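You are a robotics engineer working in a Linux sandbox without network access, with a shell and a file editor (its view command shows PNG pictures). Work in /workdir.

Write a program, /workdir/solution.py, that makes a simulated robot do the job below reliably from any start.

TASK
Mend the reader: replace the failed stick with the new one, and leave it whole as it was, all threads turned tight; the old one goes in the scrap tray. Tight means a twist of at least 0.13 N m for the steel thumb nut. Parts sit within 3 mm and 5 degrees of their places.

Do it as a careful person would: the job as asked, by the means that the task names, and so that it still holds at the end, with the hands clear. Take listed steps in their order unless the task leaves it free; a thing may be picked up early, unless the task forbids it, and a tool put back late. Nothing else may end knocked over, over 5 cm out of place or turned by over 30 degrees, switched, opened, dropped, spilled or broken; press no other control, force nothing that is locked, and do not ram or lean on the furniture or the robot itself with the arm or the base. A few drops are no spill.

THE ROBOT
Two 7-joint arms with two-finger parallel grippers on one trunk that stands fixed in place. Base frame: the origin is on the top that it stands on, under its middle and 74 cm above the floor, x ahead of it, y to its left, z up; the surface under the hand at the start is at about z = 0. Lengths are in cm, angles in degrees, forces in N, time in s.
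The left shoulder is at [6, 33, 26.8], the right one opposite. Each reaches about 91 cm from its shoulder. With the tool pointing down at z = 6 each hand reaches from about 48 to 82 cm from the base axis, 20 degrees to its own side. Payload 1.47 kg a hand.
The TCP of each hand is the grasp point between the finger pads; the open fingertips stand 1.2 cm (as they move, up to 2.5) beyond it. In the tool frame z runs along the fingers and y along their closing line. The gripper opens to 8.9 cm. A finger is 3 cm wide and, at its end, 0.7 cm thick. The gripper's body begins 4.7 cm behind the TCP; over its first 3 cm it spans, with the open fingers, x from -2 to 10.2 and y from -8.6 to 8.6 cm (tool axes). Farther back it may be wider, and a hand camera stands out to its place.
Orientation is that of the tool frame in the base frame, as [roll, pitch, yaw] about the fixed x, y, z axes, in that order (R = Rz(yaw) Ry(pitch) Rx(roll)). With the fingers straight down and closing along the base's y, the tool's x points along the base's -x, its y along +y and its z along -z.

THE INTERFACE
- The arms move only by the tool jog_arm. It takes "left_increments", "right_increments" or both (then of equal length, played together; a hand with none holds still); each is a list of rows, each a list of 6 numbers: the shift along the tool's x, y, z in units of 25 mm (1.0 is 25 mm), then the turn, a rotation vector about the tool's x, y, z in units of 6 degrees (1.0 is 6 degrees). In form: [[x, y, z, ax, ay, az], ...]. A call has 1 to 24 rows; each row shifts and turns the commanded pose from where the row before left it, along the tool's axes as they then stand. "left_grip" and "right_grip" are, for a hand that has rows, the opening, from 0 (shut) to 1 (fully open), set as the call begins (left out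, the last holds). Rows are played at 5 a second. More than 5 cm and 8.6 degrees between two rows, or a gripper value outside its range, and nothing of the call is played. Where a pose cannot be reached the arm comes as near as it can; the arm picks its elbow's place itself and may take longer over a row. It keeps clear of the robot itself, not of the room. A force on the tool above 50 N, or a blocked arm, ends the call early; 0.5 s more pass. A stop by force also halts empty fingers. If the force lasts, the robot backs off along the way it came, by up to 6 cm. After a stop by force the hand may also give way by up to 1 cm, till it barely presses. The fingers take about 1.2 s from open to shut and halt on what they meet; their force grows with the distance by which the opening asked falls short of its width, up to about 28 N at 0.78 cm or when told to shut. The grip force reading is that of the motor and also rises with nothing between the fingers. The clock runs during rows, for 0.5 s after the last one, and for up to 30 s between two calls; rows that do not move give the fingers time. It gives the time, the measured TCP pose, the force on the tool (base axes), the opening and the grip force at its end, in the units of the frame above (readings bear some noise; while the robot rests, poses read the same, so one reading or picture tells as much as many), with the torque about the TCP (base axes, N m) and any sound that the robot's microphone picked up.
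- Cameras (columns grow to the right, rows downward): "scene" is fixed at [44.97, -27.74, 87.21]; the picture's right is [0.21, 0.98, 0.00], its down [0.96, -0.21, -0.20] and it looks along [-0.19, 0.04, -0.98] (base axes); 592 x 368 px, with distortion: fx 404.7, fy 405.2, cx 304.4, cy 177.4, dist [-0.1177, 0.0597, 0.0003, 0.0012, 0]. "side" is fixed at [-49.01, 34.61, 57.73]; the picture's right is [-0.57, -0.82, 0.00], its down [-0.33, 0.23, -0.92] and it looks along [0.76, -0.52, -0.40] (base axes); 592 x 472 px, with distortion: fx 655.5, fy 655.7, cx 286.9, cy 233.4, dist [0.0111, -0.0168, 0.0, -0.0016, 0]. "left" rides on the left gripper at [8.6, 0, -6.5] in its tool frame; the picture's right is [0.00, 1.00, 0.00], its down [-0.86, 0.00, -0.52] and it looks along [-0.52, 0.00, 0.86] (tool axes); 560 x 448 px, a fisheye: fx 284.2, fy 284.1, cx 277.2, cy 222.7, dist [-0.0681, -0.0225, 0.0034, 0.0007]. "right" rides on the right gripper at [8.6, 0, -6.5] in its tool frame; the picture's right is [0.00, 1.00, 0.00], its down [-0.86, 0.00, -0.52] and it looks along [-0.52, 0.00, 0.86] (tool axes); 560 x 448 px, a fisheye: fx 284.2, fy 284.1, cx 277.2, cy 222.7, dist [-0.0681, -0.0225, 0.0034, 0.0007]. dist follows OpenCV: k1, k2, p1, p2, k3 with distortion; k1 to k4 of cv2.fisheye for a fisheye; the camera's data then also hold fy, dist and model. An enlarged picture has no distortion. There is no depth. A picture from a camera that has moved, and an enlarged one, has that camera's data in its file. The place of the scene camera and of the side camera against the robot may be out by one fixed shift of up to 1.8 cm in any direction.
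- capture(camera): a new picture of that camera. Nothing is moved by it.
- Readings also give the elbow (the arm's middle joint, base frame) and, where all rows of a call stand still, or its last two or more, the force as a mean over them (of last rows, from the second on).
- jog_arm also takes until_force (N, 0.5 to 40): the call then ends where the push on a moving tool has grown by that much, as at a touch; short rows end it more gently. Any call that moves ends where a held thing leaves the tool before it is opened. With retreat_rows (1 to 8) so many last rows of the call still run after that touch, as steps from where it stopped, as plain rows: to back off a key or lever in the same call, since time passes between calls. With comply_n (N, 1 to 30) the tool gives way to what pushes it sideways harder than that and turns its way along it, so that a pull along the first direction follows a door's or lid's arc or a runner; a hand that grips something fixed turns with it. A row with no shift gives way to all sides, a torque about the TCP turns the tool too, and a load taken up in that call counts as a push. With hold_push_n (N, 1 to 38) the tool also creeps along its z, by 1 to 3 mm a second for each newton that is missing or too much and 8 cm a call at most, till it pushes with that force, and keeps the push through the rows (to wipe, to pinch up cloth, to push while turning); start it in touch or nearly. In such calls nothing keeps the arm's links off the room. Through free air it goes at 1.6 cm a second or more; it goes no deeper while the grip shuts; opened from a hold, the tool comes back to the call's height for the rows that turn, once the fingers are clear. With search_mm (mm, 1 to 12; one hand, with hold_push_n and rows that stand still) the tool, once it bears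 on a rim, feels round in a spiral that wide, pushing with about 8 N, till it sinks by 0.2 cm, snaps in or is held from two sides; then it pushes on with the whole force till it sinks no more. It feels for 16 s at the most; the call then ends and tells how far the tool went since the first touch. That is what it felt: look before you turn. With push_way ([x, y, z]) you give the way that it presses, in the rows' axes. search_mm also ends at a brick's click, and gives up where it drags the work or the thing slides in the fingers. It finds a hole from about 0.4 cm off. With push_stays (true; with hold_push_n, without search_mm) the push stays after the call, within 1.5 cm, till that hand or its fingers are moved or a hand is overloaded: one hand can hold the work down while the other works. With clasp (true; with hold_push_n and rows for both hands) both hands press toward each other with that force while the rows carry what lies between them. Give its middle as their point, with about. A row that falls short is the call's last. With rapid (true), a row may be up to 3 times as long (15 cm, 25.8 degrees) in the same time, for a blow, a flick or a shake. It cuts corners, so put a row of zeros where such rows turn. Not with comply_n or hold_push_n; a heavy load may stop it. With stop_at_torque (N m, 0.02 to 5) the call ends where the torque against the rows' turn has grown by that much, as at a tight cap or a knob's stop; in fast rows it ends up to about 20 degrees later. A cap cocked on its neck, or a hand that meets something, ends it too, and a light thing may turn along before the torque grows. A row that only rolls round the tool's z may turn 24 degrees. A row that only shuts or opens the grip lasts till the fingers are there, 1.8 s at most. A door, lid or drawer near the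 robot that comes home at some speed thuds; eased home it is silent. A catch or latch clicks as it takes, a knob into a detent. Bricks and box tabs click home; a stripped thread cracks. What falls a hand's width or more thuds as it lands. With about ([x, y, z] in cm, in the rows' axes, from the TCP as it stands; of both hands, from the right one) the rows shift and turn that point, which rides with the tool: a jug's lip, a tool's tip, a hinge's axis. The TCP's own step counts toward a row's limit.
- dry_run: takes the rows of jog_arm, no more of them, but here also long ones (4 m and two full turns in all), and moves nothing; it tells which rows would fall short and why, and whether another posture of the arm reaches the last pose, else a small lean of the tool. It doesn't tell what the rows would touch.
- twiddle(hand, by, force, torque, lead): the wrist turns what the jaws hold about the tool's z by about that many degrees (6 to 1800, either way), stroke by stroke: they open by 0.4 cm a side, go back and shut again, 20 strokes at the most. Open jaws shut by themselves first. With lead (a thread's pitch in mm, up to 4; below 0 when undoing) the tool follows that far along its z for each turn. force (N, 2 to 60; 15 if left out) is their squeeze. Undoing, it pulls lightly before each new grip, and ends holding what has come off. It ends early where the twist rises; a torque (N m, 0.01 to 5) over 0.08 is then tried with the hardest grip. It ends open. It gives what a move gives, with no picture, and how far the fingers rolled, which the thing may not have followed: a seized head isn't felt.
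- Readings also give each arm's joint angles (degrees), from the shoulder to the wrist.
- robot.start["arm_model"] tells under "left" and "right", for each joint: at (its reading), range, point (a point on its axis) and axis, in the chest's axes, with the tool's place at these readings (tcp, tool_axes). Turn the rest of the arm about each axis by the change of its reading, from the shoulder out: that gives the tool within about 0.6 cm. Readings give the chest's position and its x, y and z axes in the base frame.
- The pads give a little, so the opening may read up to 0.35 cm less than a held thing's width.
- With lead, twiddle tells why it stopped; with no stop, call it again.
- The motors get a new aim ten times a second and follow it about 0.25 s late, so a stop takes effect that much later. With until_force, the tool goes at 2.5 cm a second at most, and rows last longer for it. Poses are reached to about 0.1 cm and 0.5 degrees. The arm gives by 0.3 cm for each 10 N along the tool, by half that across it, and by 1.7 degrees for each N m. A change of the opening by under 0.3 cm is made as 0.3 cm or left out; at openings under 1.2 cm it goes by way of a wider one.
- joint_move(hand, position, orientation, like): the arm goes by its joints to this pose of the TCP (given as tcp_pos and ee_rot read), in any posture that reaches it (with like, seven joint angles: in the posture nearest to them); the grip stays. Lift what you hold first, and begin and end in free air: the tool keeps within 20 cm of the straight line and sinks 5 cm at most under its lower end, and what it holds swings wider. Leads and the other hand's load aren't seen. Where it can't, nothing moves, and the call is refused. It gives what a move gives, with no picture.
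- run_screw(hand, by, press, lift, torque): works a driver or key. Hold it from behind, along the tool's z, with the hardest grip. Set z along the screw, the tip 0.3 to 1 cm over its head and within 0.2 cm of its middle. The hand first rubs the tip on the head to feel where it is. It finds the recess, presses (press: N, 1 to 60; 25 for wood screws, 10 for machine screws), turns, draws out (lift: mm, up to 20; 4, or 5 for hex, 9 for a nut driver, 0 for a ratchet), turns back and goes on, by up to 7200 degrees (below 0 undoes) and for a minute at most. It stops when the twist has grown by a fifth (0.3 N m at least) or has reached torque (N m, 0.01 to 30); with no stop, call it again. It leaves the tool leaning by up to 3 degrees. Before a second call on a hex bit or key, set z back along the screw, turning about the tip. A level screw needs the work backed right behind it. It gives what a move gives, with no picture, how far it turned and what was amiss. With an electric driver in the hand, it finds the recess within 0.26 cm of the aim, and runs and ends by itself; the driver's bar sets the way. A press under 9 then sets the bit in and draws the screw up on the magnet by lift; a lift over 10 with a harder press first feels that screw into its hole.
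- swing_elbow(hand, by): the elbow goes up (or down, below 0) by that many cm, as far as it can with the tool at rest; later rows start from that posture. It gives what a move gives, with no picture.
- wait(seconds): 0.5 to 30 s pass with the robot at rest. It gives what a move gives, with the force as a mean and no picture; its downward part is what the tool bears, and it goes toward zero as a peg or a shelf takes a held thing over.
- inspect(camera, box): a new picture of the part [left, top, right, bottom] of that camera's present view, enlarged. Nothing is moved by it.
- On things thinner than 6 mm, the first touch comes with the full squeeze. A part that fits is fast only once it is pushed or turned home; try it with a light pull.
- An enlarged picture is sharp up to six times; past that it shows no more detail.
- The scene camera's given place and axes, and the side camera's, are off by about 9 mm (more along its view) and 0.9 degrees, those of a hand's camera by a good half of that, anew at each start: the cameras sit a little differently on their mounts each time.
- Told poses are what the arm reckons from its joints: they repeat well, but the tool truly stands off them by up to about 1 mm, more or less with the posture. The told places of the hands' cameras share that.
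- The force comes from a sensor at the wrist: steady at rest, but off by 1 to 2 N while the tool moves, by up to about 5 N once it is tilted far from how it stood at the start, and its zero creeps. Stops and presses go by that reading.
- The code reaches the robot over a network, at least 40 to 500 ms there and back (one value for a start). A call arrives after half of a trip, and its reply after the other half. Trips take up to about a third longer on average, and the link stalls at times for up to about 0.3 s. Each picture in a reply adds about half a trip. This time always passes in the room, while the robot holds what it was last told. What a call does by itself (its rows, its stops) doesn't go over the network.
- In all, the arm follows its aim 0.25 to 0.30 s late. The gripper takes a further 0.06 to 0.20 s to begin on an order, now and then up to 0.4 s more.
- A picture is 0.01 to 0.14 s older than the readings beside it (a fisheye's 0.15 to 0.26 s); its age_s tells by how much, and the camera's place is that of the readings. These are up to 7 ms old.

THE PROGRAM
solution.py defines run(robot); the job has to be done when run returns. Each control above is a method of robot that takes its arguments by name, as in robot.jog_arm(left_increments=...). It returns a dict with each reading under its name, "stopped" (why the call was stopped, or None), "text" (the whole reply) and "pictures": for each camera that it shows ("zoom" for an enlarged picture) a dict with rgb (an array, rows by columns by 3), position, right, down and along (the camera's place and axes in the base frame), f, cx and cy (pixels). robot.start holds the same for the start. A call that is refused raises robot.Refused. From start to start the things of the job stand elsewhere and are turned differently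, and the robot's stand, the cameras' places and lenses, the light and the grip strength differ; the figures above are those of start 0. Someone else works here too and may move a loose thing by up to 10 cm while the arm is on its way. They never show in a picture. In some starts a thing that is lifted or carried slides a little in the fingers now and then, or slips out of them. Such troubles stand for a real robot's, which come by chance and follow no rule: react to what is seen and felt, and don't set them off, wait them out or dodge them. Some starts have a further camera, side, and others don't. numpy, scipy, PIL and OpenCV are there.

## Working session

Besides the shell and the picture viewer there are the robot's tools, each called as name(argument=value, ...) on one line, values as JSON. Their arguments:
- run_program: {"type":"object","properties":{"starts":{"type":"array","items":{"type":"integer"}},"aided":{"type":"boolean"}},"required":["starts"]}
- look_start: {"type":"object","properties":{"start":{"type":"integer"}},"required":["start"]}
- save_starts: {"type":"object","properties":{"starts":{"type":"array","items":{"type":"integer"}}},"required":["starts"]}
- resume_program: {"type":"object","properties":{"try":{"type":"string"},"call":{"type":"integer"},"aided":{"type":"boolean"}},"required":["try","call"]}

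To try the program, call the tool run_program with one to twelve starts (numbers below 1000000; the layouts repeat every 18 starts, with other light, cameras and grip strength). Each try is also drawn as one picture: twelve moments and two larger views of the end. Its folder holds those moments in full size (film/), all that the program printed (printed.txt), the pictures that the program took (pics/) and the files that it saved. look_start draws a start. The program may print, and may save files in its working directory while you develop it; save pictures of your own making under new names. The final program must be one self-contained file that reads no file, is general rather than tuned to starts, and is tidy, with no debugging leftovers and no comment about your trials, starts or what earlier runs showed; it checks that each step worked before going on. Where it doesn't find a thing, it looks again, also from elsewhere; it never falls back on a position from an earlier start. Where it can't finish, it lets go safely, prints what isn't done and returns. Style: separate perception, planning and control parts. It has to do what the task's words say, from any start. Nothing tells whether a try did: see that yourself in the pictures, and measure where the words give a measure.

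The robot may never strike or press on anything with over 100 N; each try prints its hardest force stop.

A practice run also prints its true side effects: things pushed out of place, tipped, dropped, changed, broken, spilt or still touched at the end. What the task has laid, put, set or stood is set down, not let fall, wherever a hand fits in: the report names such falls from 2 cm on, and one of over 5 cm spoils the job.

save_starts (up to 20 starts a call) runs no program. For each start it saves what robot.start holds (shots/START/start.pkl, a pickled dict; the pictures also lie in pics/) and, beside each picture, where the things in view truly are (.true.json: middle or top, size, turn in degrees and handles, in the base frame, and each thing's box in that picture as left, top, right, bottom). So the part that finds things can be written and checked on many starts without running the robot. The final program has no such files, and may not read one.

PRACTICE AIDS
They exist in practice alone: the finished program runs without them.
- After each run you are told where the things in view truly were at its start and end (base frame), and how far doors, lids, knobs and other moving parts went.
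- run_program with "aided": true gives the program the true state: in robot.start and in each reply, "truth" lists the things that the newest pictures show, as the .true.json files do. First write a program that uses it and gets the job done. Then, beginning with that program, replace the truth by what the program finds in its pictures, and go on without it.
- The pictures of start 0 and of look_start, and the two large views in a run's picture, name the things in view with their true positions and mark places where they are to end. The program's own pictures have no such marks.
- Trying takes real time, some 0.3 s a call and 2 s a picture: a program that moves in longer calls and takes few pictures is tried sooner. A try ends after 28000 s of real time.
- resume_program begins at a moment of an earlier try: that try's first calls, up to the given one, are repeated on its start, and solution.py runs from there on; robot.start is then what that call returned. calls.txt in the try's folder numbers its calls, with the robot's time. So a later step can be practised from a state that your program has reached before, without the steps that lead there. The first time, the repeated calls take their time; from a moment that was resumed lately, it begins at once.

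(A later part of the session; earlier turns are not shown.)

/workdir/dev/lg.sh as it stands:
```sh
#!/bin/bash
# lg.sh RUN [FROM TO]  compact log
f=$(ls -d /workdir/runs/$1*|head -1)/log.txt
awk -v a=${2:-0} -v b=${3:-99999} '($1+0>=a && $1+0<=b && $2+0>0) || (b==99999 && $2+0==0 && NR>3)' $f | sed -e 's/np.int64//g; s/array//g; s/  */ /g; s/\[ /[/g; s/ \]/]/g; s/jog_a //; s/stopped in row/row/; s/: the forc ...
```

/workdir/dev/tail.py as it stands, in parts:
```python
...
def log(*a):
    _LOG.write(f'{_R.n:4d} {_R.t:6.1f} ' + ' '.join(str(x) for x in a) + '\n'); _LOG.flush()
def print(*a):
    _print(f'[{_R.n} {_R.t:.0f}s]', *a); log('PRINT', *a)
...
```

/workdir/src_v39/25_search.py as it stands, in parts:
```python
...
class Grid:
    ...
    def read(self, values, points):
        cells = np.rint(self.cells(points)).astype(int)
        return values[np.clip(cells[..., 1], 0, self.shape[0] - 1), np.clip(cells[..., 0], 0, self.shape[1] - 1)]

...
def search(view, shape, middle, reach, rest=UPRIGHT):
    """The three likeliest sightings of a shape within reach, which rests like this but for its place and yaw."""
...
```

```bash
cd /workdir && dev/lg.sh 039_start110 520 600 | cut -c1-230; cat dev/tail.py
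```

```text
 520 882.4 l 3 [0 0 0 0 0 46.93] grip=2.7 -> [34.66, 4.75, 5.71] [-179.7, -0.1, -153.3] F [0.2, -0.1, -0.1] T [0.02, 0.02, 0.01] w 2.67 
 521 884.0 l 3 [0 0 0 0 0 -47.] grip=1.7 -> [34.66, 4.7, 5.68] [-179.9, 0.0, -106.0] F [0.2, -0.2, 0.1] T [0.09, 0.03, -0.03] w 2.13 
 522 885.4 l 3 [0 0 0 0 0 47.02] grip=2.7 -> [34.68, 4.77, 5.74] [-179.9, 0.0, -153.6] F [0.1, -0.5, 0.0] T [0.08, 0.0, 0.01] w 2.67 
 523 887.5 l 3 [0 0 0 0 0 -47.] grip=1.7 -> [34.66, 4.72, 5.7] [-179.9, 0.0, -106.0] F [-0.3, -1.9, 0.1] T [0.01, -0.02, 0.02] w 2.13 
 524 888.9 l 4 [0 0 -0.26 0 0 0] -> [34.62, 4.76, 5.82] [-179.9, 0.1, -106.0] F [-0.3, -1.4, -4.1] T [0.08, 0.02, 0.07] w 2.13 
 525 889.9 l 2 [0 0 0.26 0 0 0] -> [34.64, 4.77, 5.68] [-180.0, 0.0, -106.0] F [-0.8, 0.4, 0.1] T [0.09, 0.08, -0.02] w 2.13 
 526 891.3 l 3 [0 0 0 0 0 47.06] grip=2.7 -> [34.69, 4.74, 5.73] [-179.9, 0.1, -153.5] F [0.2, -0.1, 0.0] T [0.01, 0.02, 0.0] w 2.67 
 527 893.7 l 3 [0 0 0 0 0 -47.] grip=1.7 -> [34.63, 4.78, 5.65] [-180.0, 0.0, -106.3] F [1.3, -0.8, 0.1] T [0.02, 0.02, 0.11] w 2.13 
 528 895.9 l 3 [0 0 0 0 0 46.88] grip=2.7 -> [34.68, 4.74, 5.73] [-179.9, 0.0, -153.2] F [0.2, -0.4, -0.2] T [0.05, 0.0, 0.01] w 2.67 
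 529 897.5 l 3 [0 0 0 0 0 -47.] grip=1.7 -> [34.62, 4.75, 5.65] [-180.0, -0.3, -106.0] F [-0.8, -0.1, -0.2] T [0.05, 0.11, 0.03] w 2.13 
 530 898.9 l 3 [0 0 0 0 0 47.04] grip=2.7 -> [34.62, 4.78, 5.73] [-179.8, 0.2, -153.2] F [0.7, 0.0, -0.2] T [0.02, 0.08, 0.01] w 2.67 
 531 900.5 l 3 [0 0 0 0 0 -47.] grip=1.7 -> [34.61, 4.72, 5.66] [180.0, -0.1, -106.2] F [-2.0, 0.8, 0.0] T [0.0, 0.07, -0.03] w 2.13 
 532 901.9 l 4 [0 0 -0.26 0 0 0] -> [34.59, 4.71, 5.82] [-179.9, -0.1, -106.2] F [0.0, -1.3, -1.0] T [0.0, 0.07, 0.1] w 2.13 
 533 902.9 l 2 [0 0 0.26 0 0 0] -> [34.61, 4.74, 5.68] [180.0, -0.1, -106.2] F [-1.4, -0.1, -0.1] T [0.0, 0.05, 0.04] w 2.13 
 534 904.1 l 1 [0 0 0 0 0 0] grip=3.2 -> [34.66, 4.71, 5.71] [-179.9, -0.1, -106.2] F [0.0, -0.2, 0.0] T [0.02, -0.02, 0.01] w 3.15 
 535 905.5 l 4 [0.01 -0.01 -4.5 0 0 0] -> [34.59, 4.72, 10.18] [-179.9, -0.1, -106.2] F [0.4, -0.3, -0.1] T [0.04, 0.04, 0.01] w 3.15 
 535 905.5 ===== 4 put the second nut aside
 535 905.5 CHOOSE_VISIT ('left', (1))
 536 907.1 l 1 [0 0 0 0 0 0] grip=3.2 -> [34.59, 4.73, 10.16] [180.0, -0.1, -106.2] F [0.5, -0.1, -0.3] T [0.01, 0.07, 0.01] w 3.15 
 536 907.1 ROUTE ('left', ([34.6 , 4.72, 10.7]), 'top 10.7 cost 0.0')
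 536 907.1 APPROACH (([48., -15., -3., 114., -1., 81., -84.]), '0.0')
 537 909.6 l 9 [0 0 -0.53 0.15 0.04 23.46] -> [34.56, 4.75, 10.78] [-179.6, -0.2, -129.5] F [0.0, -0.2, -0.2] T [0.03, -0.01, 0.01] w 3.15 
 537 909.6 TRAVEL True
 538 909.6 RATE reader left 0.49 [29.42 -1.69 0] yaw 51.6 moved [-0.24 -0.07 0 -0.27 0.05 1.26] ERR [-0.19 -0.28 -0.05] yaw 0.6 tilt 0
 540 909.6 RATE reader left 0.87 [29.66 -1.4 -0.01] yaw 51.6 moved [0.14 -0.08 -0.01 -0.42 0.03 -0.4] ERR [0.05 0.01 -0.06] yaw 0.6 tilt 0
 540 909.6 LOCATE True cpu 1.0
 541 912.9 l 6 [-0.14 0.13 2.12 0.13 -0.11 -1.21] force=6 -> [34.65, 4.99, 8.65] [-179.6, -0.2, -128.5] F [0.2, -0.2, 0.0] T [0.03, 0.02, 0.02] w 3.15 
 542 915.0 l 8 [0.03 0 2.41 0.01 -0.05 -0.03] force=5 -> [34.65, 4.98, 6.32] [-179.6, -0.2, -128.5] F [0.3, -0.1, 0.0] T [0.01, 0.03, 0.02] w 3.15 
 542 915.0 COME_DOWN True
 543 916.8 l 1 [0 0 0 0 0 0] grip=1.1 -> [34.69, 4.9, 6.57] [-179.8, 0.3, -128.5] F [-0.2, -0.3, 0.0] T [0.02, -0.04, 0.01] w 1.08 STOP row 1 (left hand): the held thing left the tool; the commanded pose is now the measured one
 543 916.8 CLOSE_ON False
 544 918.0 l 1 [0 0 0 0 0 0] grip=3.2 -> [34.72, 4.88, 6.56] [-179.7, 0.3, -128.5] F [0.2, -0.4, 0.1] T [0.05, 0.03, 0.01] w 3.15 
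 545 919.6 l 5 [-0.02 -0.02 -4.5 0 0 0] -> [34.67, 4.88, 11.08] [-179.6, 0.3, -128.5] F [0.1, -0.1, -0.3] T [0.01, 0.0, 0.02] w 3.21 
 545 919.6 CHOOSE_VISIT ('left', (1))
 546 921.0 l 1 [0 0 0 0 0 0] grip=3.2 -> [34.66, 4.89, 11.06] [-179.6, 0.3, -128.5] F [0.3, -0.2, -0.1] T [0.02, 0.04, 0.01] w 3.21 
 546 921.0 ROUTE ('left', ([34.59, 4.9 , 10.71]), 'top 11.1 cost 0.0')
 546 921.0 APPROACH (([44., -15., 1., 114., 0., 81., -84.]), '0.0')
 547 923.0 l 6 [0.05 0.08 0.36 0.1 0.33 -0.11] -> [34.61, 4.93, 10.72] [-179.6, 0.3, -128.5] F [0.5, -0.4, 0.0] T [0.05, 0.07, 0.01] w 3.21 
 547 923.0 TRAVEL True
 548 923.0 RATE reader left 0.78 [29.7 -1.39 0] yaw 51.6 moved [0.03 -0.02 0 -0.31 0.01 -0.04] ERR [0.09 0.02 -0.05] yaw 0.6 tilt 0
 548 923.0 LOCATE True
 549 925.1 l 6 [-0.02 -0.02 2.09 -0.1 0.09 0.01] force=6 -> [34.64, 4.92, 8.58] [-179.6, -0.2, -128.5] F [0.1, -0.5, 0.0] T [0.06, 0.01, 0.02] w 3.21 
 550 927.0 l 7 [0 0 2.39 -0.03 -0.06 -0.02] force=5 -> [34.61, 4.93, 6.2] [-179.7, -0.2, -128.5] F [0.3, -0.4, 0.0] T [0.04, 0.03, 0.02] w 3.15 
 550 927.0 COME_DOWN True
 551 928.5 l 1 [0 0 0 0 0 0] grip=1.1 -> [34.62, 4.92, 6.22] [-179.6, -0.2, -128.5] F [0.9, -0.5, 0.3] T [0.01, 0.02, 0.01] w 2.16 
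 551 928.5 CLOSE_ON True
 552 931.1 l 10 [0.01 0 -2.2 0.07 0.09 0.03] force=9 -> [34.56, 4.89, 8.36] [-179.6, -0.2, -128.7] F [-1.1, -1.4, -5.1] T [-0.01, 0.01, -0.1] w 2.16 
 553 933.5 l 9 [-0.03 0.01 2.18 0 0 -0.06] force=8 -> [34.78, 4.95, 6.25] [-179.8, -0.1, -128.5] F [1.7, 2.5, -2.9] T [0.06, 0.05, -0.05] w 2.16 
 554 934.6 l 1 [0 0 0 0 0 0] grip=3.2 -> [34.62, 4.83, 6.21] [-179.3, 0.0, -128.6] F [0.3, -0.1, -0.1] T [0.0, 0.04, 0.01] w 3.15 
 555 936.2 l 5 [0 -0.05 -4.5 0 0 0] -> [34.56, 4.86, 10.66] [-179.3, -0.1, -128.5] F [0.2, -0.4, -0.1] T [0.06, 0.03, 0.01] w 3.15 
 555 936.2 CHOOSE_VISIT ('left', (1))
 556 937.6 l 1 [0 0 0 0 0 0] grip=3.2 -> [34.56, 4.86, 10.65] [-179.3, -0.1, -128.5] F [0.2, -0.4, -0.2] T [0.05, 0.02, 0.01] w 3.15 
 556 937.6 ROUTE ('left', ([34.65, 4.9 , 10.72]), 'top 10.7 cost 0.0')
 556 937.6 APPROACH (([43., -15., 1., 114., 0., 81., -84.]), '0.0')
 556 937.6 TRAVEL True
 557 937.6 RATE reader left 0.81 [29.83 -1.34 0.01] yaw 52.0 moved [0.12 -0.07 0.01 -0.3 0.02 0.44] ERR [0.02 0.07 -0.04] yaw -0.0 tilt 0
 557 937.6 LOCATE True
 558 939.8 l 6 [-0.2 0.01 2.04 -0.4 -0.03 -0.55] force=6 -> [34.74, 5.02, 8.67] [-179.8, -0.1, -128.0] F [0.3, -0.1, 0.1] T [0.01, 0.04, 0.01] w 3.15 
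 559 942.0 l 8 [0.01 0 2.41 0.03 -0.02 0] force=5 -> [34.72, 5.01, 6.25] [-179.8, -0.1, -128.1] F [0.0, -0.5, 0.0] T [0.08, -0.01, 0.01] w 3.15 
 559 942.0 COME_DOWN True
 560 943.2 l 1 [0 0 0 0 0 0] grip=1.1 -> [34.75, 4.99, 6.28] [-179.7, -0.1, -128.1] F [1.0, -0.9, 0.5] T [0.02, -0.01, 0.02] w 2.16 
 560 943.2 CLOSE_ON True
 561 945.8 l 10 [0 -0.03 -2.23 0.02 0.04 0.05] force=9 -> [34.75, 5.07, 8.49] [-179.8, -0.1, -128.1] F [-1.1, -1.7, -5.6] T [0.02, -0.04, -0.08] w 2.16 
 562 948.2 l 9 [0.02 0 2.2 0.03 0 0] force=8 -> [34.89, 5.12, 6.33] [180.0, 0.0, -127.9] F [1.9, 2.4, -3.4] T [0.09, 0.02, -0.05] w 2.16 
 563 949.4 l 1 [0 0 0 0 0 0] grip=3.2 -> [34.79, 4.94, 6.24] [-180.0, 0.0, -128.0] F [0.1, -0.5, -0.1] T [0.07, 0.01, 0.01] w 3.15 
 564 950.8 l 4 [0 0 -4.5 0 0 0] -> [34.72, 5.04, 10.77] [-179.9, 0.0, -128.0] F [0.0, -0.3, -0.3] T [0.04, 0.0, 0.01] w 3.15 
 564 950.8 CHOOSE_VISIT ('left', (1))
 565 952.2 l 1 [0 0 0 0 0 0] grip=3.2 -> [34.72, 5.04, 10.74] [-180.0, 0.0, -128.0] F [0.2, -0.5, -0.2] T [0.07, 0.03, 0.01] w 3.15 
 565 952.2 ROUTE ('left', ([34.73, 4.99, 10.74]), 'top 10.7 cost 0.0')
 565 952.2 APPROACH (([45., -15., -0., 114., -0., 81., -84.]), '0.0')
 565 952.2 TRAVEL True
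 566 952.2 RATE reader left 0.78 [30.01 -1.22 -0.01] yaw 52.7 moved [0.2 -0.07 -0.01 -0.23 0.03 0.66] ERR [0 0.09 -0.06] yaw -0.3 tilt 0
 566 952.2 LOCATE True
 567 954.4 l 6 [-0.19 0.05 2.13 0.21 0.03 -0.65] force=6 -> [34.83, 5.16, 8.63] [-179.6, 0.0, -127.5] F [0.2, -0.4, -0.2] T [0.05, 0.02, 0.02] w 3.15 
 568 956.6 l 8 [0 0 2.4 -0.05 0.01 -0.05] force=5 -> [34.86, 5.18, 6.25] [-179.8, 0.0, -127.0] F [0.1, -0.4, 0.2] T [0.04, 0.0, 0.01] w 3.15 
 568 956.6 COME_DOWN True
 569 957.8 l 1 [0 0 0 0 0 0] grip=1.1 -> [34.89, 5.17, 6.27] [-179.7, 0.0, -127.0] F [0.6, -0.7, 0.4] T [0.02, -0.04, 0.02] w 2.16 
 569 957.8 CLOSE_ON True
 570 960.4 l 10 [-0.02 -0.03 -2.23 0.05 -0.02 -0.17] force=9 -> [34.85, 5.25, 8.52] [-179.7, 0.1, -127.1] F [-0.9, -1.0, -5.5] T [0.03, -0.07, -0.07] w 2.16 
 571 962.8 l 9 [0.01 -0.01 2.22 0 0.03 -0.03] force=8 -> [34.97, 5.29, 6.37] [-179.9, 0.1, -127.0] F [1.7, 1.8, -3.6] T [0.16, 0.0, -0.05] w 2.16 
 572 964.0 l 1 [0 0 0 0 0 0] grip=3.2 -> [34.88, 5.22, 6.22] [-179.9, -0.4, -127.0] F [0.3, -0.4, 0.0] T [0.05, 0.04, 0.01] w 3.15 
 573 965.6 l 5 [0.03 -0.01 -4.5 0 0 0] -> [34.79, 5.2, 10.74] [-179.9, -0.4, -127.0] F [0.2, -0.5, -0.1] T [0.07, 0.03, 0.01] w 3.15 
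 573 965.6 FAIL in move_part the second nut could not be picked up
 573 965.6 PRINT Trouble: the second nut could not be picked up; trying another way.
 573 965.6 CHOOSE_VISIT ('left', (1))
 574 967.0 l 1 [0 0 0 0 0 0] grip=3.2 -> [34.79, 5.2, 10.72] [-179.9, -0.4, -127.0] F [0.1, -0.3, -0.2] T [0.05, 0.02, 0.01] w 3.15 
 574 967.0 ROUTE ('left', ([34.84, 5.16, 10.72]), 'top 10.7 cost 0.0')
 574 967.0 APPROACH (([42., -15., 2., 114., 0., 81., -84.]), '0.0')
 574 967.0 TRAVEL True
 575 967.0 RATE reader left 0.79 [30.2 -1.14 -0.01] yaw 53.5 moved [0.17 -0.1 -0.01 -0.27 0.03 0.86] ERR [0.09 0.06 -0.06] yaw 0.5 tilt 0
 575 967.0 LOCATE True
 576 969.2 l 6 [-0.15 0 2.11 0.17 -0.37 -0.51] force=6 -> [34.97, 5.3, 8.63] [-179.5, 0.2, -126.4] F [0.3, -0.4, -0.1] T [0.04, 0.04, 0.01] w 3.15 
 577 971.4 l 8 [0.01 0.02 2.4 -0.07 0.07 0.03] force=5 -> [34.92, 5.34, 6.18] [-179.6, 0.3, -126.4] F [0.2, -0.4, 0.0] T [0.05, 0.01, 0.01] w 3.15 
 577 971.4 COME_DOWN True
 578 972.8 l 1 [0 0 0 0 0 0] grip=1.1 -> [34.94, 5.3, 6.31] [-179.5, 0.3, -126.4] F [0.2, -0.4, 0.3] T [0.02, -0.07, 0.01] w 2.16 
 578 972.8 CLOSE_ON True
 579 975.6 l 11 [0 -0.03 -2.27 0.13 -0.16 -0.04] force=9 -> [34.85, 5.25, 8.55] [-179.5, 0.2, -126.5] F [-0.9, -1.3, -4.9] T [-0.02, -0.01, -0.08] w 2.16 
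 580 977.7 l 9 [-0.02 0.01 2.21 0 -0.03 -0.03] force=8 -> [35.11, 5.3, 7.05] [-179.6, 0.2, -126.4] F [0.3, -0.4, 0.0] T [0.05, 0.03, 0.01] w 1.05 STOP row 8 (left hand): the held thing left the tool; the commanded pose is now the 
 581 978.9 wait ([-0.1, -0.3, -0.3], [0.03, -0.02, 0.01]) ([-0.7, -0.3, 0.4], [0.06, -0.1, -0.01]) 
 582 980.1 l 1 [0 0 0 0 0 0] grip=3.2 -> [35.08, 5.32, 7.02] [-179.6, 0.3, -126.4] F [-0.1, -0.4, -0.2] T [0.05, -0.02, 0.01] w 3.15 
 582 980.1 FAIL in move_part the second nut slipped out of the fingers
 582 980.1 PRINT Trouble: the second nut slipped out of the fingers; looking for it.
 583 981.7 l 5 [-0.03 -0.02 -5.96 0 -0.07 0] -> [35.0, 5.32, 13.02] [-179.6, 0.2, -126.4] F [0.2, -0.4, -0.3] T [0.06, 0.03, 0.01] w 3.15 q [20 -6 24 140 3 44 -85] 
 583 981.7 CHOOSE_VISIT ('left', (5))
 583 981.7 ROUTE ('left', ([35.09, 5.29, 16.]), 'top 16.0 cost 0.0')
 583 981.7 APPROACH (([47., -15., -3., 114., -1., 81., -91.]), '0.0')
 584 983.9 l 7 [-0.01 -0.06 -2.99 -0.38 0.3 8.6] -> [35.03, 5.26, 16.01] [180.0, 0.2, -134.9] F [0.2, -0.4, 0.0] T [0.05, 0.03, 0.01] w 3.15 
 584 983.9 TRAVEL True
 585 983.9 SEARCH_FALLEN second nut [35.09 5.29] 8 [([35.2, 5.4, 3.5], 0), ([34.8, -10.9, 0.6], 0)]
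 586 983.9 FALLEN first nut 1 0.92 [35.32 5.36 2.82] yaw 13.2 lean 2.3 ERR [0.12 -0.02 -0.13] yaw 10.2 tilt 0
 586 983.9 FALLEN first nut 1 0.93 [35.32 5.36 2.81] yaw 2.7 lean 2.1 ERR [0.12 -0.02 -0.14] yaw -0.3 tilt 0
 587 983.9 FALLEN first nut 1 0.90 [35.31 5.34 2.85] yaw -12.9 lean 2.6 ERR [0.11 -0.04 -0.1] yaw -15.9 tilt 0
 587 983.9 FALLEN first nut 1 0.74 [31.95 5.87 5.19] yaw 7.9 lean 94.3 ERR [-2.81 0.14 1.64] yaw 4.9 tilt 0
 588 983.9 FALLEN first nut 1 0.46 [36.62 3.51 3.3] yaw -3.0 lean 36.1 ERR [1.09 -1.87 0.24] yaw -6.0 tilt 0
 588 983.9 FALLEN first nut 1 0.96 [35.27 5.33 2.9] yaw 12.5 lean 2.4 ERR [0.08 -0.05 -0.05] yaw 9.5 tilt 0
 588 983.9 FALLEN first nut 1 0.60 [35.3 5.47 4.35] yaw -121.4 lean 114.0 ERR [-0.2 -0.33 0.63] yaw 55.6 tilt 0
 590 983.9 FALLEN first nut 1 0.57 [27.44 0 2.15] yaw 45.0 lean 93.4 ERR [-7.31 -5.72 -1.38] yaw 42.0 tilt 0
 590 983.9 CHOOSE_VISIT ('left', (0))
 590 983.9 ROUTE ('left', ([35.27, 5.33, 12.]), 'top 16.0 cost 0.0')
 590 983.9 APPROACH (([41., -15., 2., 114., 0., 81., -22.]), '0.0')
 591 994.8 l 17 [-0.06 -0.19 4. -0.12 0.06 -70.07] -> [35.23, 5.31, 12.05] [-179.9, 0.0, -64.9] F [0.1, -0.4, 0.1] T [0.06, 0.01, 0.02] w 3.15 
 591 994.8 TRAVEL True
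 592 994.8 FALLEN first nut 2 0.95 [35.24 5.3 2.94] yaw 18.3 lean 3.2 ERR [0.06 -0.07 -0.02] yaw 15.3 tilt 0
 592 994.8 FALLEN first nut 2 0.36 [35.51 5.61 3.68] yaw -109.6 lean 111.4 ERR [-0.05 -0.16 -0.02] yaw 67.4 tilt 0
 592 994.8 FALLEN first nut 2 0.30 [37.29 3.34 2.52] yaw 6.7 lean 34.7 ERR [1.78 -2.02 -0.53] yaw 3.7 tilt 0
 592 994.8 FIND_FALLEN second nut cpu 8.1
 592 994.8 CHOOSE_VISIT ('left', (4)) cpu 4.9
 593 1003.9 l 1 [0 0 0 0 0 0] grip=3.2 -> [35.23, 5.3, 12.06] [-179.9, 0.0, -65.0] F [0.2, -0.4, -0.2] T [0.06, 0.03, 0.01] w 3.15 
 593 1003.9 ROUTE ('left', ([35.34, 5.42, 10.28]), 'top 12.1 cost 0.0')
 593 1003.9 APPROACH (([44., -15., -1., 114., -0., 81., -88.]), '0.0')
 594 1008.0 l 17 [-0.16 -0.07 1.75 -1.88 3.22 66.39] -> [35.33, 5.45, 10.32] [-180.0, -3.2, -131.5] F [0.3, -0.6, -0.1] T [0.08, 0.04, 0.01] w 3.15 
 594 1008.0 TRAVEL True
 595 1008.0 FALLEN first nut 3 0.89 [35.24 5.31 2.93] yaw -137.5 lean 3.0 ERR [0.06 -0.07 -0.02] yaw 39.5 tilt 0
 595 1008.0 LOCATE True
 596 1010.6 l 6 [-0.11 0.01 2.11 -0.02 -0.13 6.08] force=6 -> [35.33, 5.42, 8.13] [-179.6, -3.2, -137.2] F [0.4, -0.3, 0.1] T [0.04, 0.05, 0.01] w 3.15 
 597 1012.6 l 7 [-0.13 0 2.38 -0.03 -0.05 0.08] force=5 -> [35.35, 5.42, 5.74] [-179.6, -3.2, -137.7] F [0.4, -0.4, 0.1] T [0.05, 0.06, 0.01] w 3.15 
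 597 1012.6 COME_DOWN True
 598 1014.0 l 1 [0 0 0 0 0 0] grip=1.1 -> [35.33, 5.43, 5.73] [-179.6, -2.9, -137.6] F [0.9, -1.4, 0.1] T [-0.02, 0.06, 0.03] w 2.16 
 598 1014.0 CLOSE_ON True
 599 1016.6 l 10 [0.12 0 -2.17 0.04 -0.13 0.04] force=9 -> [35.29, 5.39, 7.79] [-179.7, -2.8, -137.4] F [0.0, -1.6, -5.6] T [0.16, 0.03, 0.1] w 2.16 
 600 1019.0 l 9 [-0.13 0.02 2.15 0.03 0.03 0.06] force=8 -> [35.52, 5.5, 5.76] [-179.4, -2.8, -137.2] F [1.5, 2.2, -1.2] T [-0.03, -0.07, 0.17] w 2.16 


# ---------------------------------------------------------------- DEV TAIL (not in the final build)
import os, pickle, json, time, traceback
np.set_printoptions(precision=2, suppress=True, linewidth=200)
_LOG = None; _R = None; _print = print
TRUE = {"reader": "reader base", "hood": "fan hood", "heat sink": "heat sink", "plug": "retaining plug", "old stick": "failed stick",
        "new stick": "new stick", "tray": "scrap tray", "first nut": "steel thumb nut", "second nut": "steel thumb nut"}
MIDDLE = {"reader": (0, 0, 1.95), "hood": (0, 0, 1.2), "heat sink": (0, 0, .85), "plug": (0, 0, .22), "old stick": (-.28, 0, .4),
          "new stick": (-.28, 0, .4), "tray": (0, 0, 1.1), "first nut": (0, 0, .55), "second nut": (0, 0, .55)}
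def log(*a):
    _LOG.write(f'{_R.n:4d} {_R.t:6.1f} ' + ' '.join(str(x) for x in a) + '\n'); _LOG.flush()
def print(*a):
    _print(f'[{_R.n} {_R.t:.0f}s]', *a); log('PRINT', *a)
def vs_truth(name, pose):
    T = [t for t in (_R.truth or []) if t['name'] == TRUE[name] and 'centre' in t]
    if not T: return ''
    c = carry(pose, MIDDLE[name]); t = min(T, key=lambda t: np.linalg.norm(c - t['centre']))
    dy = wrap(2 * (yaw_of(pose) - t['yaw'] + 90 * ('stick' in name))) / 2
    return f"ERR {c - t['centre']} yaw {dy:.1f} tilt {t['tilt']}"
class Proxy:
    def __init__(s, robot):
        s.robot, s.Refused, s.n, s.t, s.truth, s.last = robot, robot.Refused, 0, robot.start['time_s'], robot.start.get('truth'), dict(robot.start)
        s.start = robot.start
    def __getattr__(s, name):
        def call(**k):
            s.n += 1
            try: r = getattr(s.robot, name)(**k)
            except s.Refused as e:
                log('REFUSED', name, e); raise
            s.t = r.get('time_s', s.t); s.truth = r.get('truth') or s.truth
            s.last.update({a: b for a, b in r.items() if a not in ('pictures', 'truth')})
            hands = [h for h in HANDS if h + '_increments' in k or k.get('hand') == h]
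            for h in hands:
                rows = np.array(k.get(h + '_increments', [[0] * 6])) * Arm.ROW_UNITS
                opts = {a: (round(b * 8.9, 2) if a.endswith('grip') else b) for a, b in k.items() if not a.endswith('increments') and a not in ('hand', 'position', 'orientation', 'like', 'push_way')}
                log(' ', name[:5], h[0], len(rows), rows.sum(0), *[f'{a.split("_")[-1]}={b}' for a, b in opts.items()], '->', r[h + '_tcp_pos'], r[h + '_ee_rot'], 'F', r[h + '_force'], 'T', r[h + '_wrist_torque'], 'w', r[h + '_grip_width'],
                    ('q ' + str(np.round(r[h + '_joint angles']).astype(int)) if np.abs(rows[:, :3]).sum() > 5 or name == 'joint_move' else ''), ('HEARD ' + str(r['heard'])) if r.get('heard') else '', ('STOP ' + r['stopped'][:110]) if r.get('stopped') else '')
            if not hands and name == 'wait': log('  wait', *[(r[h + '_force'], r[h + '_wrist_torque']) for h in HANDS], r.get('heard') or '')
            elif not hands and r.get('heard'): log('  HEARD', r['heard'])
            return r
        return call
def overlay(view, shape, pose, tag, others=()):
    o = Outline(view, shape, pose, 3, others); im = np.ascontiguousarray(view.rgb[:, :, ::-1])
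    if len(o.points):
        e, s = o.nearest_edges(np.zeros(len(o.points)), 1.5); tol = max(1., .03 * view.scale(place_of(pose)))
        for p, ee, ss in zip(o.pixels, e, s):
            cv2.circle(im, tuple(int(v) for v in p * 16), 18, (0, 255, 0) if abs(ee) < tol and ss > .35 else (0, 0, 255), -1, cv2.LINE_AA, 4)
    cv2.putText(im, f'{_R.n} {tag}', (3, 16), 0, .55, (0, 255, 255), 2)
    cv2.imwrite(f'o_{_R.n:04d}.jpg', im)
_views = {}
def _keep(view, **k):
    pickle.dump(dict(lens=view.lens, png=cv2.imencode('.png', view.rgb)[1], pose=view.pose, tool=view.tool, truth=_R.truth, places=dict(_JOB.world.places),
                     screens=[(s.normals, s.offsets) for s in view.screens if isinstance(s, Solid)], **k), open(f'v_{_R.n:04d}.pkl', 'wb'))
_view = Scout.view
def _v(self, arm, points=None):
    v = _views['last'] = _view(self, arm, points); return v
Scout.view = _v
_rate = Scout.rate
def _r(self, arm, name, guess, focus=None):
    rating, pose = _rate(self, arm, name, guess, focus)
    log('RATE', name, arm and arm.name, f'{rating:.2f}', place_of(pose), f'yaw {yaw_of(pose):.1f}', 'moved', between(guess, pose), vs_truth(name, pose))
    overlay(_views['last'], self.world.shape(name), pose, f'{name} {rating:.2f}', self.world.solids(without=[name, *self.world.riders(name)]))
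    _keep(_views['last'], kind='rate', name=name, guess=guess, result=pose)
    return Sighting(rating, pose)
Scout.rate = _r
_refit = Scout.refit
def _f(self, arm, name, spans):
    before = self.world.pose(name); ok = _refit(self, arm, name, spans); pose = self.world.pose(name); fit = _views['fit']
    log('REFIT', name, 'on', self.world.parent(name), ok, f'rating {fit.found:.2f}', 'moved', between(before, fit.pose), vs_truth(name, fit.pose))
    overlay(_views['last'], SHAPES[name], fit.pose, f'refit {name} {fit.found:.2f}', self.world.solids(without=[name]))
    _keep(_views['last'], kind='refit', name=name, guess=before, result=fit.pose, spans=spans)
    return ok
Scout.refit = _f
_fit_fallen = fit_fallen
def fit_fallen(views, shape, guess, others, random):
    t = time.process_time(); rating, pose = _fit_fallen(views, shape, guess, others, random); name = next(n for n, s in FALLEN_SHAPES.items() if s is shape)
    if rating > 0.4 or len(views) > 1: log('FALLEN', name, len(views), f'{rating:.2f}', place_of(pose), f'yaw {yaw_of(pose):.1f} lean {lean_of(pose):.1f}', vs_truth(name, pose))
    if _views.get('best', (0, 0))[0] != _R.n or rating > _views['best'][1]:
        _views['best'] = _R.n, rating
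        overlay(views[-1], shape, pose, f'fallen {name} {rating:.2f}', others); _keep(views[-1], kind='fallen', name=name, guess=guess, result=pose)
    return Sighting(rating, pose)
_search_fallen = search_fallen
def search_fallen(view, name, middle, reach, height_at, count):
    r = _search_fallen(view, name, middle, reach, height_at, count)
    if count > 1:
        _keep(view, kind='search', name=name, middle=middle, reach=reach)
        log('SEARCH_FALLEN', name, middle, len(r), [(t['centre'], t['tilt']) for t in _R.truth or [] if t['name'] == TRUE[name] and 'centre' in t])
    return r
_jog = Arm.jog; _carries = collections.Counter(); _armed = {}
def _j(self, steps, opening=None, **options):
    if self.load and self.load in _armed and len(steps) > 5:
        share = _armed.pop(self.load); k = max(2, int(share * len(steps))); _jog(self, steps[:k]); log('INJECT DROP', self.load, place_of(self.world.pose(self.load)))
        w = GRASPS[self.load].width
        for width in (w + 1.6, w + 1.6, w - 1):
            self.call('jog_arm', **{self.name + '_increments': [[0] * 6], self.name + '_grip': width / 8.9})
        self.track(self.aim, 'the held thing left the tool'); return 'left'
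    return _jog(self, steps, opening, **options)
Arm.jog = _j
_carry_to = Handler.carry_to
def _c(self, arm, places, swing=0.0):
    _carries[arm.load] += 1
    for item in str(_CFG.get('drop', '')).split(','):
        f = item.split(':')
        if len(f) == 4 and os.getcwd().endswith('start' + f[0]) and f[1] == arm.load and int(f[2]) == _carries[arm.load]: _armed[arm.load] = float(f[3])
    return _carry_to(self, arm, places, swing)
Handler.carry_to = _c
_best_fit = best_fit
def best_fit(*a, **k):
    r = _best_fit(*a, **k); _views['fit'] = Fit(r[1], 0, r[0]); return r
_fit_mount = fit_mount
def fit_mount(views, shape, poses, mount):
    r = _fit_mount(views, shape, poses, mount)
    log('MOUNT', len(views), between(mount, r[0]), f'miss {r[2]:.2f}', place_of(r[1]), yaw_of(r[1]).round(2), vs_truth('reader', r[1])); return r
def _trace(cls, name, show=lambda a, r: ''):
    f = getattr(cls, name)
    def g(self, *a, **k):
        t = time.process_time()
        try: r = f(self, *a, **k)
        except Failure as e:
            log('FAIL in', name, e); raise
        log(name.upper(), show(a, r), f'cpu {time.process_time() - t:.1f}'); return r
    setattr(cls, name, g)
_trace(Planner, 'route', lambda a, r: (a[0], place_of(a[1]), f'top {max(p[2, 3] for p in r[0]):.1f} cost {r[1]:.1f}'))
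_trace(Planner, 'approach', lambda a, r: (r[1].round(), f'{r[2]:.1f}'))
_trace(Planner, 'choose_visit', lambda a, r: r); _trace(Planner, 'choose_pair', lambda a, r: r)
for _n in ('come_down', 'close_on', 'set_down', 'thread_on', 'slide_on', 'confirm', 'move_part'): _trace(Handler, _n, lambda a, r: r)
_trace(Job, 'start_nut', lambda a, r: (r, round(_JOB.height_over(*a), 2), [(t['centre'], t['tilt']) for t in _R.truth or [] if t['name'] == 'steel thumb nut']))
_trace(Handler, 'drag', lambda a, r: a)
for _n in ('run_down', 'join_in', 'press_plug', 'plug_holds'): _trace(Job, _n, lambda a, r: r)
_trace(Mover, 'travel', lambda a, r: r or 'BLOCKED')
for _n in ('find', 'discover', 'find_fallen'): _trace(Scout, _n, lambda a, r: a[-1])
_trace(Scout, 'locate', lambda a, r: r or 'MOVED')
for _n in ('urge', 'bear'): _trace(Arm, _n, lambda a, r: (r, [(h, x.push) for h, x in _JOB.arms.items() if not x.at_rest]))
def _floor_png(job):
    f = job.floor; im = np.zeros((*f.grid.shape, 3), np.uint8); im[f.known] = 90; im[f.clutter] = (0, 0, 200)
    im[..., 1] = np.maximum(im[..., 1], np.clip(f.terrain(job.world) * 25, 0, 255)); cv2.imwrite('floor.png', im.transpose(1, 0, 2))
def _state(job):
    return dict(places=dict(job.world.places), floor={k: getattr(job.floor, k) for k in ('known', 'clutter', 'heights')}, n=_R.n, t=_R.t, last=dict(_R.last), aims={h: a.aim for h, a in job.arms.items()},
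                arms={h: (a.mount, a.at_rest) for h, a in job.arms.items()}, extra={k: v for k, v in job.__dict__.items() if k not in ('world', 'floor', 'arms', 'planner', 'parking', 'overhead', 'robot', 'fallen')})
_Job = Job
class Job(_Job):
    def __init__(self, robot):
        global _JOB
        _JOB = self; super().__init__(robot); self.first_step = 0
        if _STATE:
            self.world.places.update(_STATE['places']); self.floor.__dict__.update(_STATE['floor']); self.__dict__.update(_STATE['extra'])
            for h, a in self.arms.items():
                a.mount, a.at_rest = _STATE['arms'][h]; a.camera.doubt = self.overhead.doubt = 0; a.read(_STATE['last']); a.aim = _STATE.get('aims', {}).get(h, a.pose)
            self.first_step = _CFG['step']
    def steps(self):
        def wrapped(i, label, step):
            def go():
                pickle.dump(_state(self), open(f'state_{i:02d}.pkl', 'wb')); log('=====', i, label); _print(f'== {i} [{_R.n} {_R.t:.0f}s] {label}')
                if i >= _CFG.get('stop', 99): raise SystemExit
                if i == _CFG.get('probe_step', self.first_step) and _CFG.get('probe') and os.getcwd().endswith(str(_CFG.get('probe_start', ''))):
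                    exec(open(_CFG['probe']).read(), globals(), {'job': self, 'robot': _R})
                step(); _floor_png(self)
            return go
        return [(label, wrapped(i, label, step)) for i, (label, step) in enumerate(super().steps())][self.first_step:]
    def let_go(self):
        log(traceback.format_exc())
        if not _CFG.get('no_let_go'): super().let_go()
_run = run
def run(robot):
    global _LOG, _R, _STATE, _CFG
    _CFG = CONFIG; _LOG = open('log.txt', 'w'); _R = Proxy(robot); _STATE = None
    if robot.start['time_s'] > 0:
        d = '/workdir/runs/' + _CFG['run']; _R.start = pickle.load(open(d + '/start.pkl', 'rb')); _STATE = pickle.load(open(f"{d}/state_{_CFG['step']:02d}.pkl", 'rb')); _R.n = _STATE['n']; _R.last = dict(_STATE['last'])
        assert abs(_STATE['t'] - robot.start['time_s']) < 1, (_STATE['t'], robot.start['time_s'])
    pickle.dump(dict(_R.start), open('start.pkl', 'wb')); t = time.time()
    try: _run(_R)
    except SystemExit: pass
    except Exception: log(traceback.format_exc()); _print(traceback.format_exc()[-1500:])
    _print(f'END calls {_R.n} sim {_R.t:.0f} real {time.time() - t:.0f} cpu {time.process_time():.0f}')
```

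```bash
cd /workdir && cat > dev/nuts.py <<'E'
import re,sys,glob
for d in sorted(glob.glob('runs/'+sys.argv[1]+'*')):
    try: L=open(d+'/log.txt').read().split('\n')
    except: continue
    step=None; rec={}
    for l in L:
        m=re.search(r'===== (\d+)',l)
        if m: step=int(m.group(1)); continue
        if step in(1,3,18,20) and 'jog_a' in l and re.search(r'\[ *-?0\. +-?0\. +-?0\. +-?0\. +-?0\. +-?47\.',l) and re.search(r'grip=1\.[17]',l):
            t=float(re.search(r'T \[.*?, .*?, (.*?)\]',l).group(1)); rec.setdefault(step,[]).append((t,'grip=1.1' in l,'STOP' in l))
    print(d[5:], end=' ')
    for s,r in rec.items():
        if s<5: print(f'| {s}: n={len(r)} ', ' '.join(f'{t:.2f}' for t,f,_ in r[:6]), end='')
        else: print(f'| {s}: n={len(r)} ', ' '.join(f'{t:.2f}{"S" if st else ""}' for t,f,st in r[-4:]), end='')
    print()
E
python3 dev/nuts.py 03; python3 dev/nuts.py 02 | tail -30
```

```text
030_start19 
031_start20 | 1: n=48  0.02 0.03 0.02 0.03 0.03 -0.02| 3: n=48  0.03 0.02 -0.02 0.03 0.03 0.02| 18: n=2  0.01S -0.02S
031_start21 | 1: n=48  -0.02 0.02 0.01 0.00 0.02 -0.03| 3: n=48  -0.02 -0.03 0.01 -0.01 0.00 -0.02
031_start22 | 1: n=48  0.02 0.02 0.01 0.02 0.00 0.01| 3: n=48  0.01 -0.02 -0.01 0.02 -0.02 0.03
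031_start23 | 1: n=48  0.02 0.00 -0.03 -0.02 0.03 0.00| 3: n=48  0.02 0.03 -0.01 0.02 0.02 0.01
032_start19 | 1: n=12  0.02 0.00 0.03 0.18 0.14 0.14
032_start20 | 1: n=5  0.02 -0.01 0.07 0.04 0.08
032_start21 | 1: n=27  -0.10 -0.11 -0.10 -0.16 -0.19 -0.18
032_start22 | 1: n=2  0.04 0.02
033_start24 
033_start25 | 1: n=48  -0.02 0.01 -0.02 -0.01 -0.02 -0.02| 3: n=48  -0.01 -0.03 -0.03 -0.02 0.01 -0.02
033_start26 | 1: n=48  -0.02 -0.03 -0.02 0.02 0.01 0.01| 3: n=48  -0.02 0.00 -0.04 -0.02 -0.04 0.00
033_start27 | 1: n=48  -0.01 0.00 0.02 0.01 0.01 -0.02
033_start28 | 1: n=48  -0.01 -0.02 0.01 -0.02 0.02 -0.02| 3: n=48  0.00 0.03 0.02 0.02 0.03 0.03
033_start29 | 1: n=48  -0.01 -0.02 -0.01 -0.03 -0.01 -0.01| 3: n=48  -0.01 0.02 0.00 0.02 0.03 0.03
033_start30 | 1: n=48  0.01 0.00 -0.02 -0.02 0.02 -0.02
033_start31 | 1: n=48  -0.02 -0.02 0.01 0.01 -0.03 0.00| 3: n=48  -0.01 -0.03 0.01 -0.03 0.02 0.02
033_start32 | 1: n=48  0.02 0.00 0.02 0.03 0.03 0.03| 3: n=48  -0.02 -0.02 0.02 -0.02 0.03 0.02
033_start33 
033_start34 | 1: n=48  0.00 0.00 0.01 0.01 0.02 -0.02| 3: n=48  -0.01 -0.01 0.02 0.02 0.01 0.02
033_start35 
034_start42 
034_start43 | 1: n=48  0.02 0.00 0.02 -0.01 0.03 -0.02| 3: n=48  0.03 0.04 0.01 0.01 0.04 0.03
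034_start44 | 1: n=48  0.01 0.00 0.01 0.02 0.02 0.02| 3: n=48  -0.02 -0.03 0.02 0.01 0.00 0.01
034_start45 | 1: n=48  -0.02 0.00 -0.02 -0.01 0.02 0.02| 3: n=48  0.01 0.03 0.03 0.03 0.03 0.03
034_start46 | 1: n=48  0.02 -0.01 0.04 0.03 0.04 0.03| 3: n=48  0.02 0.00 -0.01 0.05 0.03 0.03
034_start47 | 1: n=48  -0.02 -0.02 0.02 0.01 -0.02 0.01| 3: n=48  0.00 -0.02 0.00 0.01 -0.04 0.00
034_start48 | 1: n=48  0.01 0.02 0.04 0.00 0.05 0.04| 3: n=48  0.03 0.03 0.01 0.06 0.02 0.01
034_start49 | 1: n=48  -0.01 0.00 0.02 0.02 0.02 0.02| 3: n=48  0.00 0.00 0.01 -0.01 0.03 -0.02
034_start50 | 1: n=48  -0.02 -0.01 0.01 -0.02 -0.02 0.02| 3: n=48  -0.02 -0.03 0.01 0.00 0.00 0.01
034_start51 | 1: n=51  0.00 -0.01 0.02 0.03 0.02 0.04| 3: n=48  0.01 0.02 0.01 -0.01 -0.02 0.03
034_start52 | 1: n=48  -0.01 -0.02 0.02 0.01 0.00 -0.03| 3: n=48  0.00 -0.03 -0.03 -0.03 0.00 -0.01
034_start53 | 1: n=48  0.03 0.01 0.00 -0.02 0.00 0.03| 3: n=48  0.03 -0.01 0.00 0.02 0.03 0.04
035_start0 
036_start0 
037_start36 | 1: n=48  0.01 -0.01 0.02 0.00 0.02 0.01| 3: n=48  -0.01 -0.01 0.02 0.01 0.03 0.00
037_start37 | 1: n=48  -0.02 0.00 -0.03 -0.02 0.01 0.02
037_start38 | 1: n=48  0.01 0.00 0.03 0.03 0.01 0.03| 3: n=48  0.01 0.02 -0.01 0.03 0.03 0.04| 18: n=2  -0.11S -0.06S| 20: n=48  0.03 0.19 -0.16S -0.15S
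037_start39 | 1: n=48  0.01 -0.01 -0.02 0.03 0.03 -0.01| 3: n=48  -0.02 -0.02 0.01 0.03 0.02 -0.02| 18: n=48  0.04 0.15 -0.10S -0.15S| 20: n=48  0.04 0.16 -0.18S -0.12S
037_start40 | 1: n=48  0.00 -0.02 0.02 0.02 -0.02 -0.03| 3: n=48  0.00 -0.02 0.02 0.02 0.02 -0.02| 18: n=48  -0.03 0.01 -0.16S -0.14S| 20: n=48  0.03 0.17 -0.18S -0.16S
037_start41 | 1: n=48  0.01 -0.03 0.01 -0.02 0.02 0.02| 3: n=48  -0.01 -0.01 0.00 0.01 -0.01 -0.03| 18: n=48  -0.03 0.11 -0.17S -0.16S| 20: n=48  0.00 0.19 -0.13S -0.13S
037_start60 | 1: n=48  -0.01 0.00 0.02 0.02 0.03 0.02| 3: n=48  -0.01 0.00 0.03 -0.01 0.03 0.03| 18: n=48  0.01 0.17 -0.12S -0.10S| 20: n=630  0.04 0.04 0.04 0.04
037_start63 | 1: n=48  -0.02 -0.02 -0.02 -0.01 -0.02 -0.02| 3: n=48  0.01 -0.04 0.01 0.01 0.01 0.00
037_start64 | 1: n=48  0.00 0.01 0.02 0.02 0.02 -0.02| 3: n=48  -0.02 -0.03 -0.03 0.02 -0.03 0.02| 18: n=48  0.03 0.09 -0.07S -0.11S| 20: n=48  0.02 0.17 -0.12S -0.04S
037_start67 | 1: n=48  0.01 0.00 -0.02 0.02 -0.01 0.02| 3: n=48  0.03 -0.01 0.03 0.00 0.02 -0.02| 18: n=48  0.00 0.12 -0.13S -0.13S| 20: n=47  0.03 0.03 -0.12S -0.15S
037_start69 | 1: n=48  -0.01 -0.02 -0.02 0.00 0.02 0.01| 3: n=48  -0.02 0.01 0.02 0.01 0.01 0.02| 18: n=48  -0.03 0.06 -0.11S -0.16S| 20: n=47  -0.03 0.00 0.02S -0.17S
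037_start70 | 1: n=48  0.00 0.00 0.03 0.03 0.02 0.03| 3: n=48  -0.01 -0.02 0.02 0.00 0.01 -0.02| 18: n=48  0.01 0.13 -0.18S -0.15S| 20: n=48  0.00 0.09 -0.14S -0.17S
038_start72 
038_start73 | 1: n=96  -0.02 -0.01 0.03 0.02 -0.02 -0.01
038_start74 | 1: n=48  0.00 0.00 0.01 -0.02 0.01 -0.02
038_start76 | 1: n=48  -0.01 0.00 0.02 -0.02 0.02 0.01
038_start85 
038_start90 
039_start108 | 1: n=48  -0.02 -0.01 -0.02 -0.01 0.02 0.04| 3: n=48  0.01 0.01 0.03 0.00 0.02 0.02| 18: n=47  0.00 0.00 -0.18S -0.20S| 20: n=48  0.02 0.13 -0.18S -0.18S
039_start110 | 1: n=48  -0.01 -0.01 0.02 0.02 0.02 0.02| 3: n=145  -0.19 -0.20 -0.12 -0.08 -0.09 -0.12
039_start113 | 1: n=48  -0.02 -0.02 0.02 -0.02 0.00 -0.02| 3: n=48  0.00 0.01 0.01 0.03 0.03 0.02| 18: n=48  0.00 0.14 -0.17S -0.13S| 20: n=47  -0.02 -0.01 -0.13S -0.13S
039_start114 | 1: n=48  0.00 0.00 0.02 0.02 -0.02 0.02| 3: n=48  0.00 0.00 0.01 0.03 -0.03 0.02| 18: n=48  0.02 0.18 -0.11S -0.14S| 20: n=48  -0.01 0.09 -0.12S -0.17S
039_start116 | 1: n=48  0.01 -0.01 0.03 0.04 0.02 0.00| 3: n=48  0.04 0.01 0.02 0.02 0.04 0.00| 18: n=48  0.01 0.12 -0.10S -0.17S| 20: n=47  0.00 -0.01 -0.16S -0.19S
039_start117 | 1: n=48  0.02 -0.02 0.01 -0.02 0.02 -0.02| 3: n=48  0.02 0.01 0.01 0.03 0.02 -0.02
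039_start119 | 1: n=48  0.00 0.00 0.00 -0.02 0.03 0.02| 3: n=48  -0.03 0.01 0.01 -0.03 -0.03 -0.01| 18: n=48  -0.02 0.21 -0.14S -0.14S| 20: n=47  0.02 0.02 -0.13S -0.18S
039_start121 | 1: n=48  0.00 -0.02 0.03 -0.02 0.02 -0.01| 3: n=48  -0.01 0.01 0.03 0.03 0.03 -0.02
039_start122 | 1: n=48  0.02 0.02 0.03 0.02 -0.01 0.01| 3: n=48  0.00 -0.02 0.03 0.01 0.02 0.03| 18: n=48  -0.03 0.16 -0.15S -0.18S| 20: n=47  0.03 -0.02 -0.13S -0.18S
039_start123 | 1: n=48  -0.01 0.01 0.01 0.01 0.01 -0.02| 3: n=48  -0.03 0.01 0.00 0.03 0.00 0.01
039_start124 | 1: n=48  0.00 0.01 0.00 -0.01 -0.02 0.00| 3: n=48  -0.01 -0.02 -0.03 0.01 0.01 0.01| 18: n=48  0.01 0.14 -0.14S -0.16S| 20: n=47  0.03 0.03 -0.15S -0.21S
039_start125 | 1: n=48  -0.01 0.00 0.02 -0.03 -0.01 0.00| 3: n=48  -0.03 -0.01 0.01 0.02 0.02 0.00| 18: n=48  0.01 0.08 -0.08S -0.16S| 20: n=47  0.00 -0.02 -0.05S -0.18S
026_start19 | 1: n=48  -0.02 0.02 -0.01 0.02 0.02 0.01
027_start19 | 3: n=48  0.03 0.03 0.03 0.02 -0.02 0.02
028_start19 
029_start19 
```

```bash
cd /workdir && cat runs/039_start110/printed.txt | tail -20; ls runs/039_start110 | grep -v '^[ov]_' | head -40; grep -n "finger_force" -r src | head; sed -n 1,60p src/10_parts.py
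```

```text
[1137 2373s] Trouble: the second nut is not where it fell; looking for it.
[1164 2456s] Trouble: the second nut is not where it fell; looking for it.
[1200 2555s] Trouble: the second nut is not where it fell; looking for it.
[1213 2586s] Trouble: the second nut does not go into its place; beginning the step again.
== 4 [1214 2589s] put the second nut aside
[1240 2674s] Trouble: the second nut is not where it fell; looking for it.
[1291 2819s] Trouble: the second nut could not be picked up; trying another way.
[1294 2824s] Trouble: the second nut is not where it fell; looking for it.
[1321 2901s] Trouble: the second nut is not where it fell; looking for it.
[1359 3009s] Trouble: the second nut is not where it fell; looking for it.
[1386 3088s] Trouble: the second nut is not where it fell; looking for it.
[1413 3161s] Trouble: the second nut is not where it fell; looking for it.
[1446 3248s] Trouble: the second nut is not where it fell; looking for it.
[1473 3324s] Trouble: the second nut is not where it fell; looking for it.
[1500 3398s] Trouble: the second nut is not where it fell; looking for it.
[1522 3456s] Trouble: the second nut is not where it fell; looking for it.
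[1549 3535s] Trouble: the second nut is not where it fell; looking for it.
[1563 3567s] Could not put the second nut aside: the second nut does not go into its place.
[1567 3581s] Not done: put the second nut aside; take the hood off; take the heat sink off; look into the reader; pull the plug; put the plug aside; draw the old stick from its socket; put the old stick in the tray; lay the new stick in; push the new stick home; push the plug in; put the heat sink on; put the hood on; put the first nut on; tighten the first nut; put the second nut on; tighten the second nut; check the work.
END calls 1567 sim 3581 real 5251 cpu 1130
calls.txt
film
film.png
floor.png
log.txt
pics
printed.txt
solution.py
start.pkl
state_00.pkl
state_01.pkl
state_02.pkl
state_03.pkl
state_04.pkl
# ======================================================================================
# Part models.  Each part's frame lies under its middle, x along it; the reader's x
# points to the socket.
# ======================================================================================

STUD_X, STUD_TOP, PLATE_TOP = 8.0, 3.9, 1.2
NUTS = ("first nut", "second nut")
SEATS = {"old stick": shift(0.6, 0, 1.4), "new stick": shift(0.6, 0, 1.4), "plug": shift(-4.2, 0, 1.62),
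         "heat sink": shift(z=2.2), "hood": shift(z=2.6),
         "first nut": shift(-STUD_X, 0, 2.9), "second nut": shift(STUD_X, 0, 2.9)}
THREAD_LENGTH = 0.5     # a nut that has run off its thread rests this much above its seat
PLUG_PROUD = 0.16       # a plug that has not snapped in stands this much above its seat
STICK_TRAVEL = 0.57     # a stick lifts out this far behind its seat
NUT_HEIGHT, STICK_HEIGHT, PLUG_HEIGHT, PIN_LENGTH, TRAY_FLOOR = 1.1, 0.8, 1.225, 0.8, 0.4


class Shape:
    """What the cameras can see of a part: edges, round rods, solids and coloured spots.

    face: the height of the face by which it is best known from above.
    repeat: the turn after which it looks the same, 0 for a round part.
    echoes: shifts along x that bring some of its edges onto others.
    telltales: the colours without which it is something else.
    """

    def __init__(self, face, repeat, spacing=0.2, echoes=(), telltales=()):
        self.face, self.repeat, self.spacing, self.echoes, self.telltales = face, repeat, spacing, echoes, telltales
        self.points, self.tangents, self.weights = np.zeros((0, 3)), np.zeros((0, 3)), np.zeros(0)
        self.rods, self.blocks, self.solids, self.spots = [], [], [], {}

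    @property
    def radius(self):
        return np.linalg.norm(self.points[:, :2], axis=1).max()

    def _add(self, points, tangents, weight):
        self.points = np.vstack([self.points, points])
        self.tangents = np.vstack([self.tangents, tangents])
        self.weights = np.r_[self.weights, np.full(len(points), weight)]

    def line(self, start, end, weight=1.0, trim=0.1):
        start, end = np.array(start, float), np.array(end, float)
        length, way = np.linalg.norm(end - start), unit(end - start)
        count = max(2, round((length - 2 * trim) / self.spacing))
        steps = trim + (np.arange(count) + 0.5) / count * (length - 2 * trim)
        self._add(start + steps[:, None] * way, np.tile(way, (count, 1)), weight)

    def loop(self, outline, z, weight=1.0, trim=0.1, sides=None):
        for side in range(len(outline)) if sides is None else sides:
            self.line([*outline[side], z], [*outline[(side + 1) % len(outline)], z], weight, trim)

    def circle(self, x, y, z, radius, weight=1.0):
        ring = polygon(0, 0, 1, max(16, round(2 * np.pi * radius / self.spacing)), 4)
        self._add(np.c_[[x, y] + radius * ring, np.full(len(ring), z)],
                  np.c_[-ring[:, 1], ring[:, 0], np.zeros(len(ring))], weight)

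    def rod(self, x, y, radius, bottom, top, weight=1.0):
        self.rods.append((np.array([x, y]), radius, bottom, top, weight))
        self.block(polygon(x, y, radius - 0.005), bottom, top)

    def block(self, outline, bottom, top):
```

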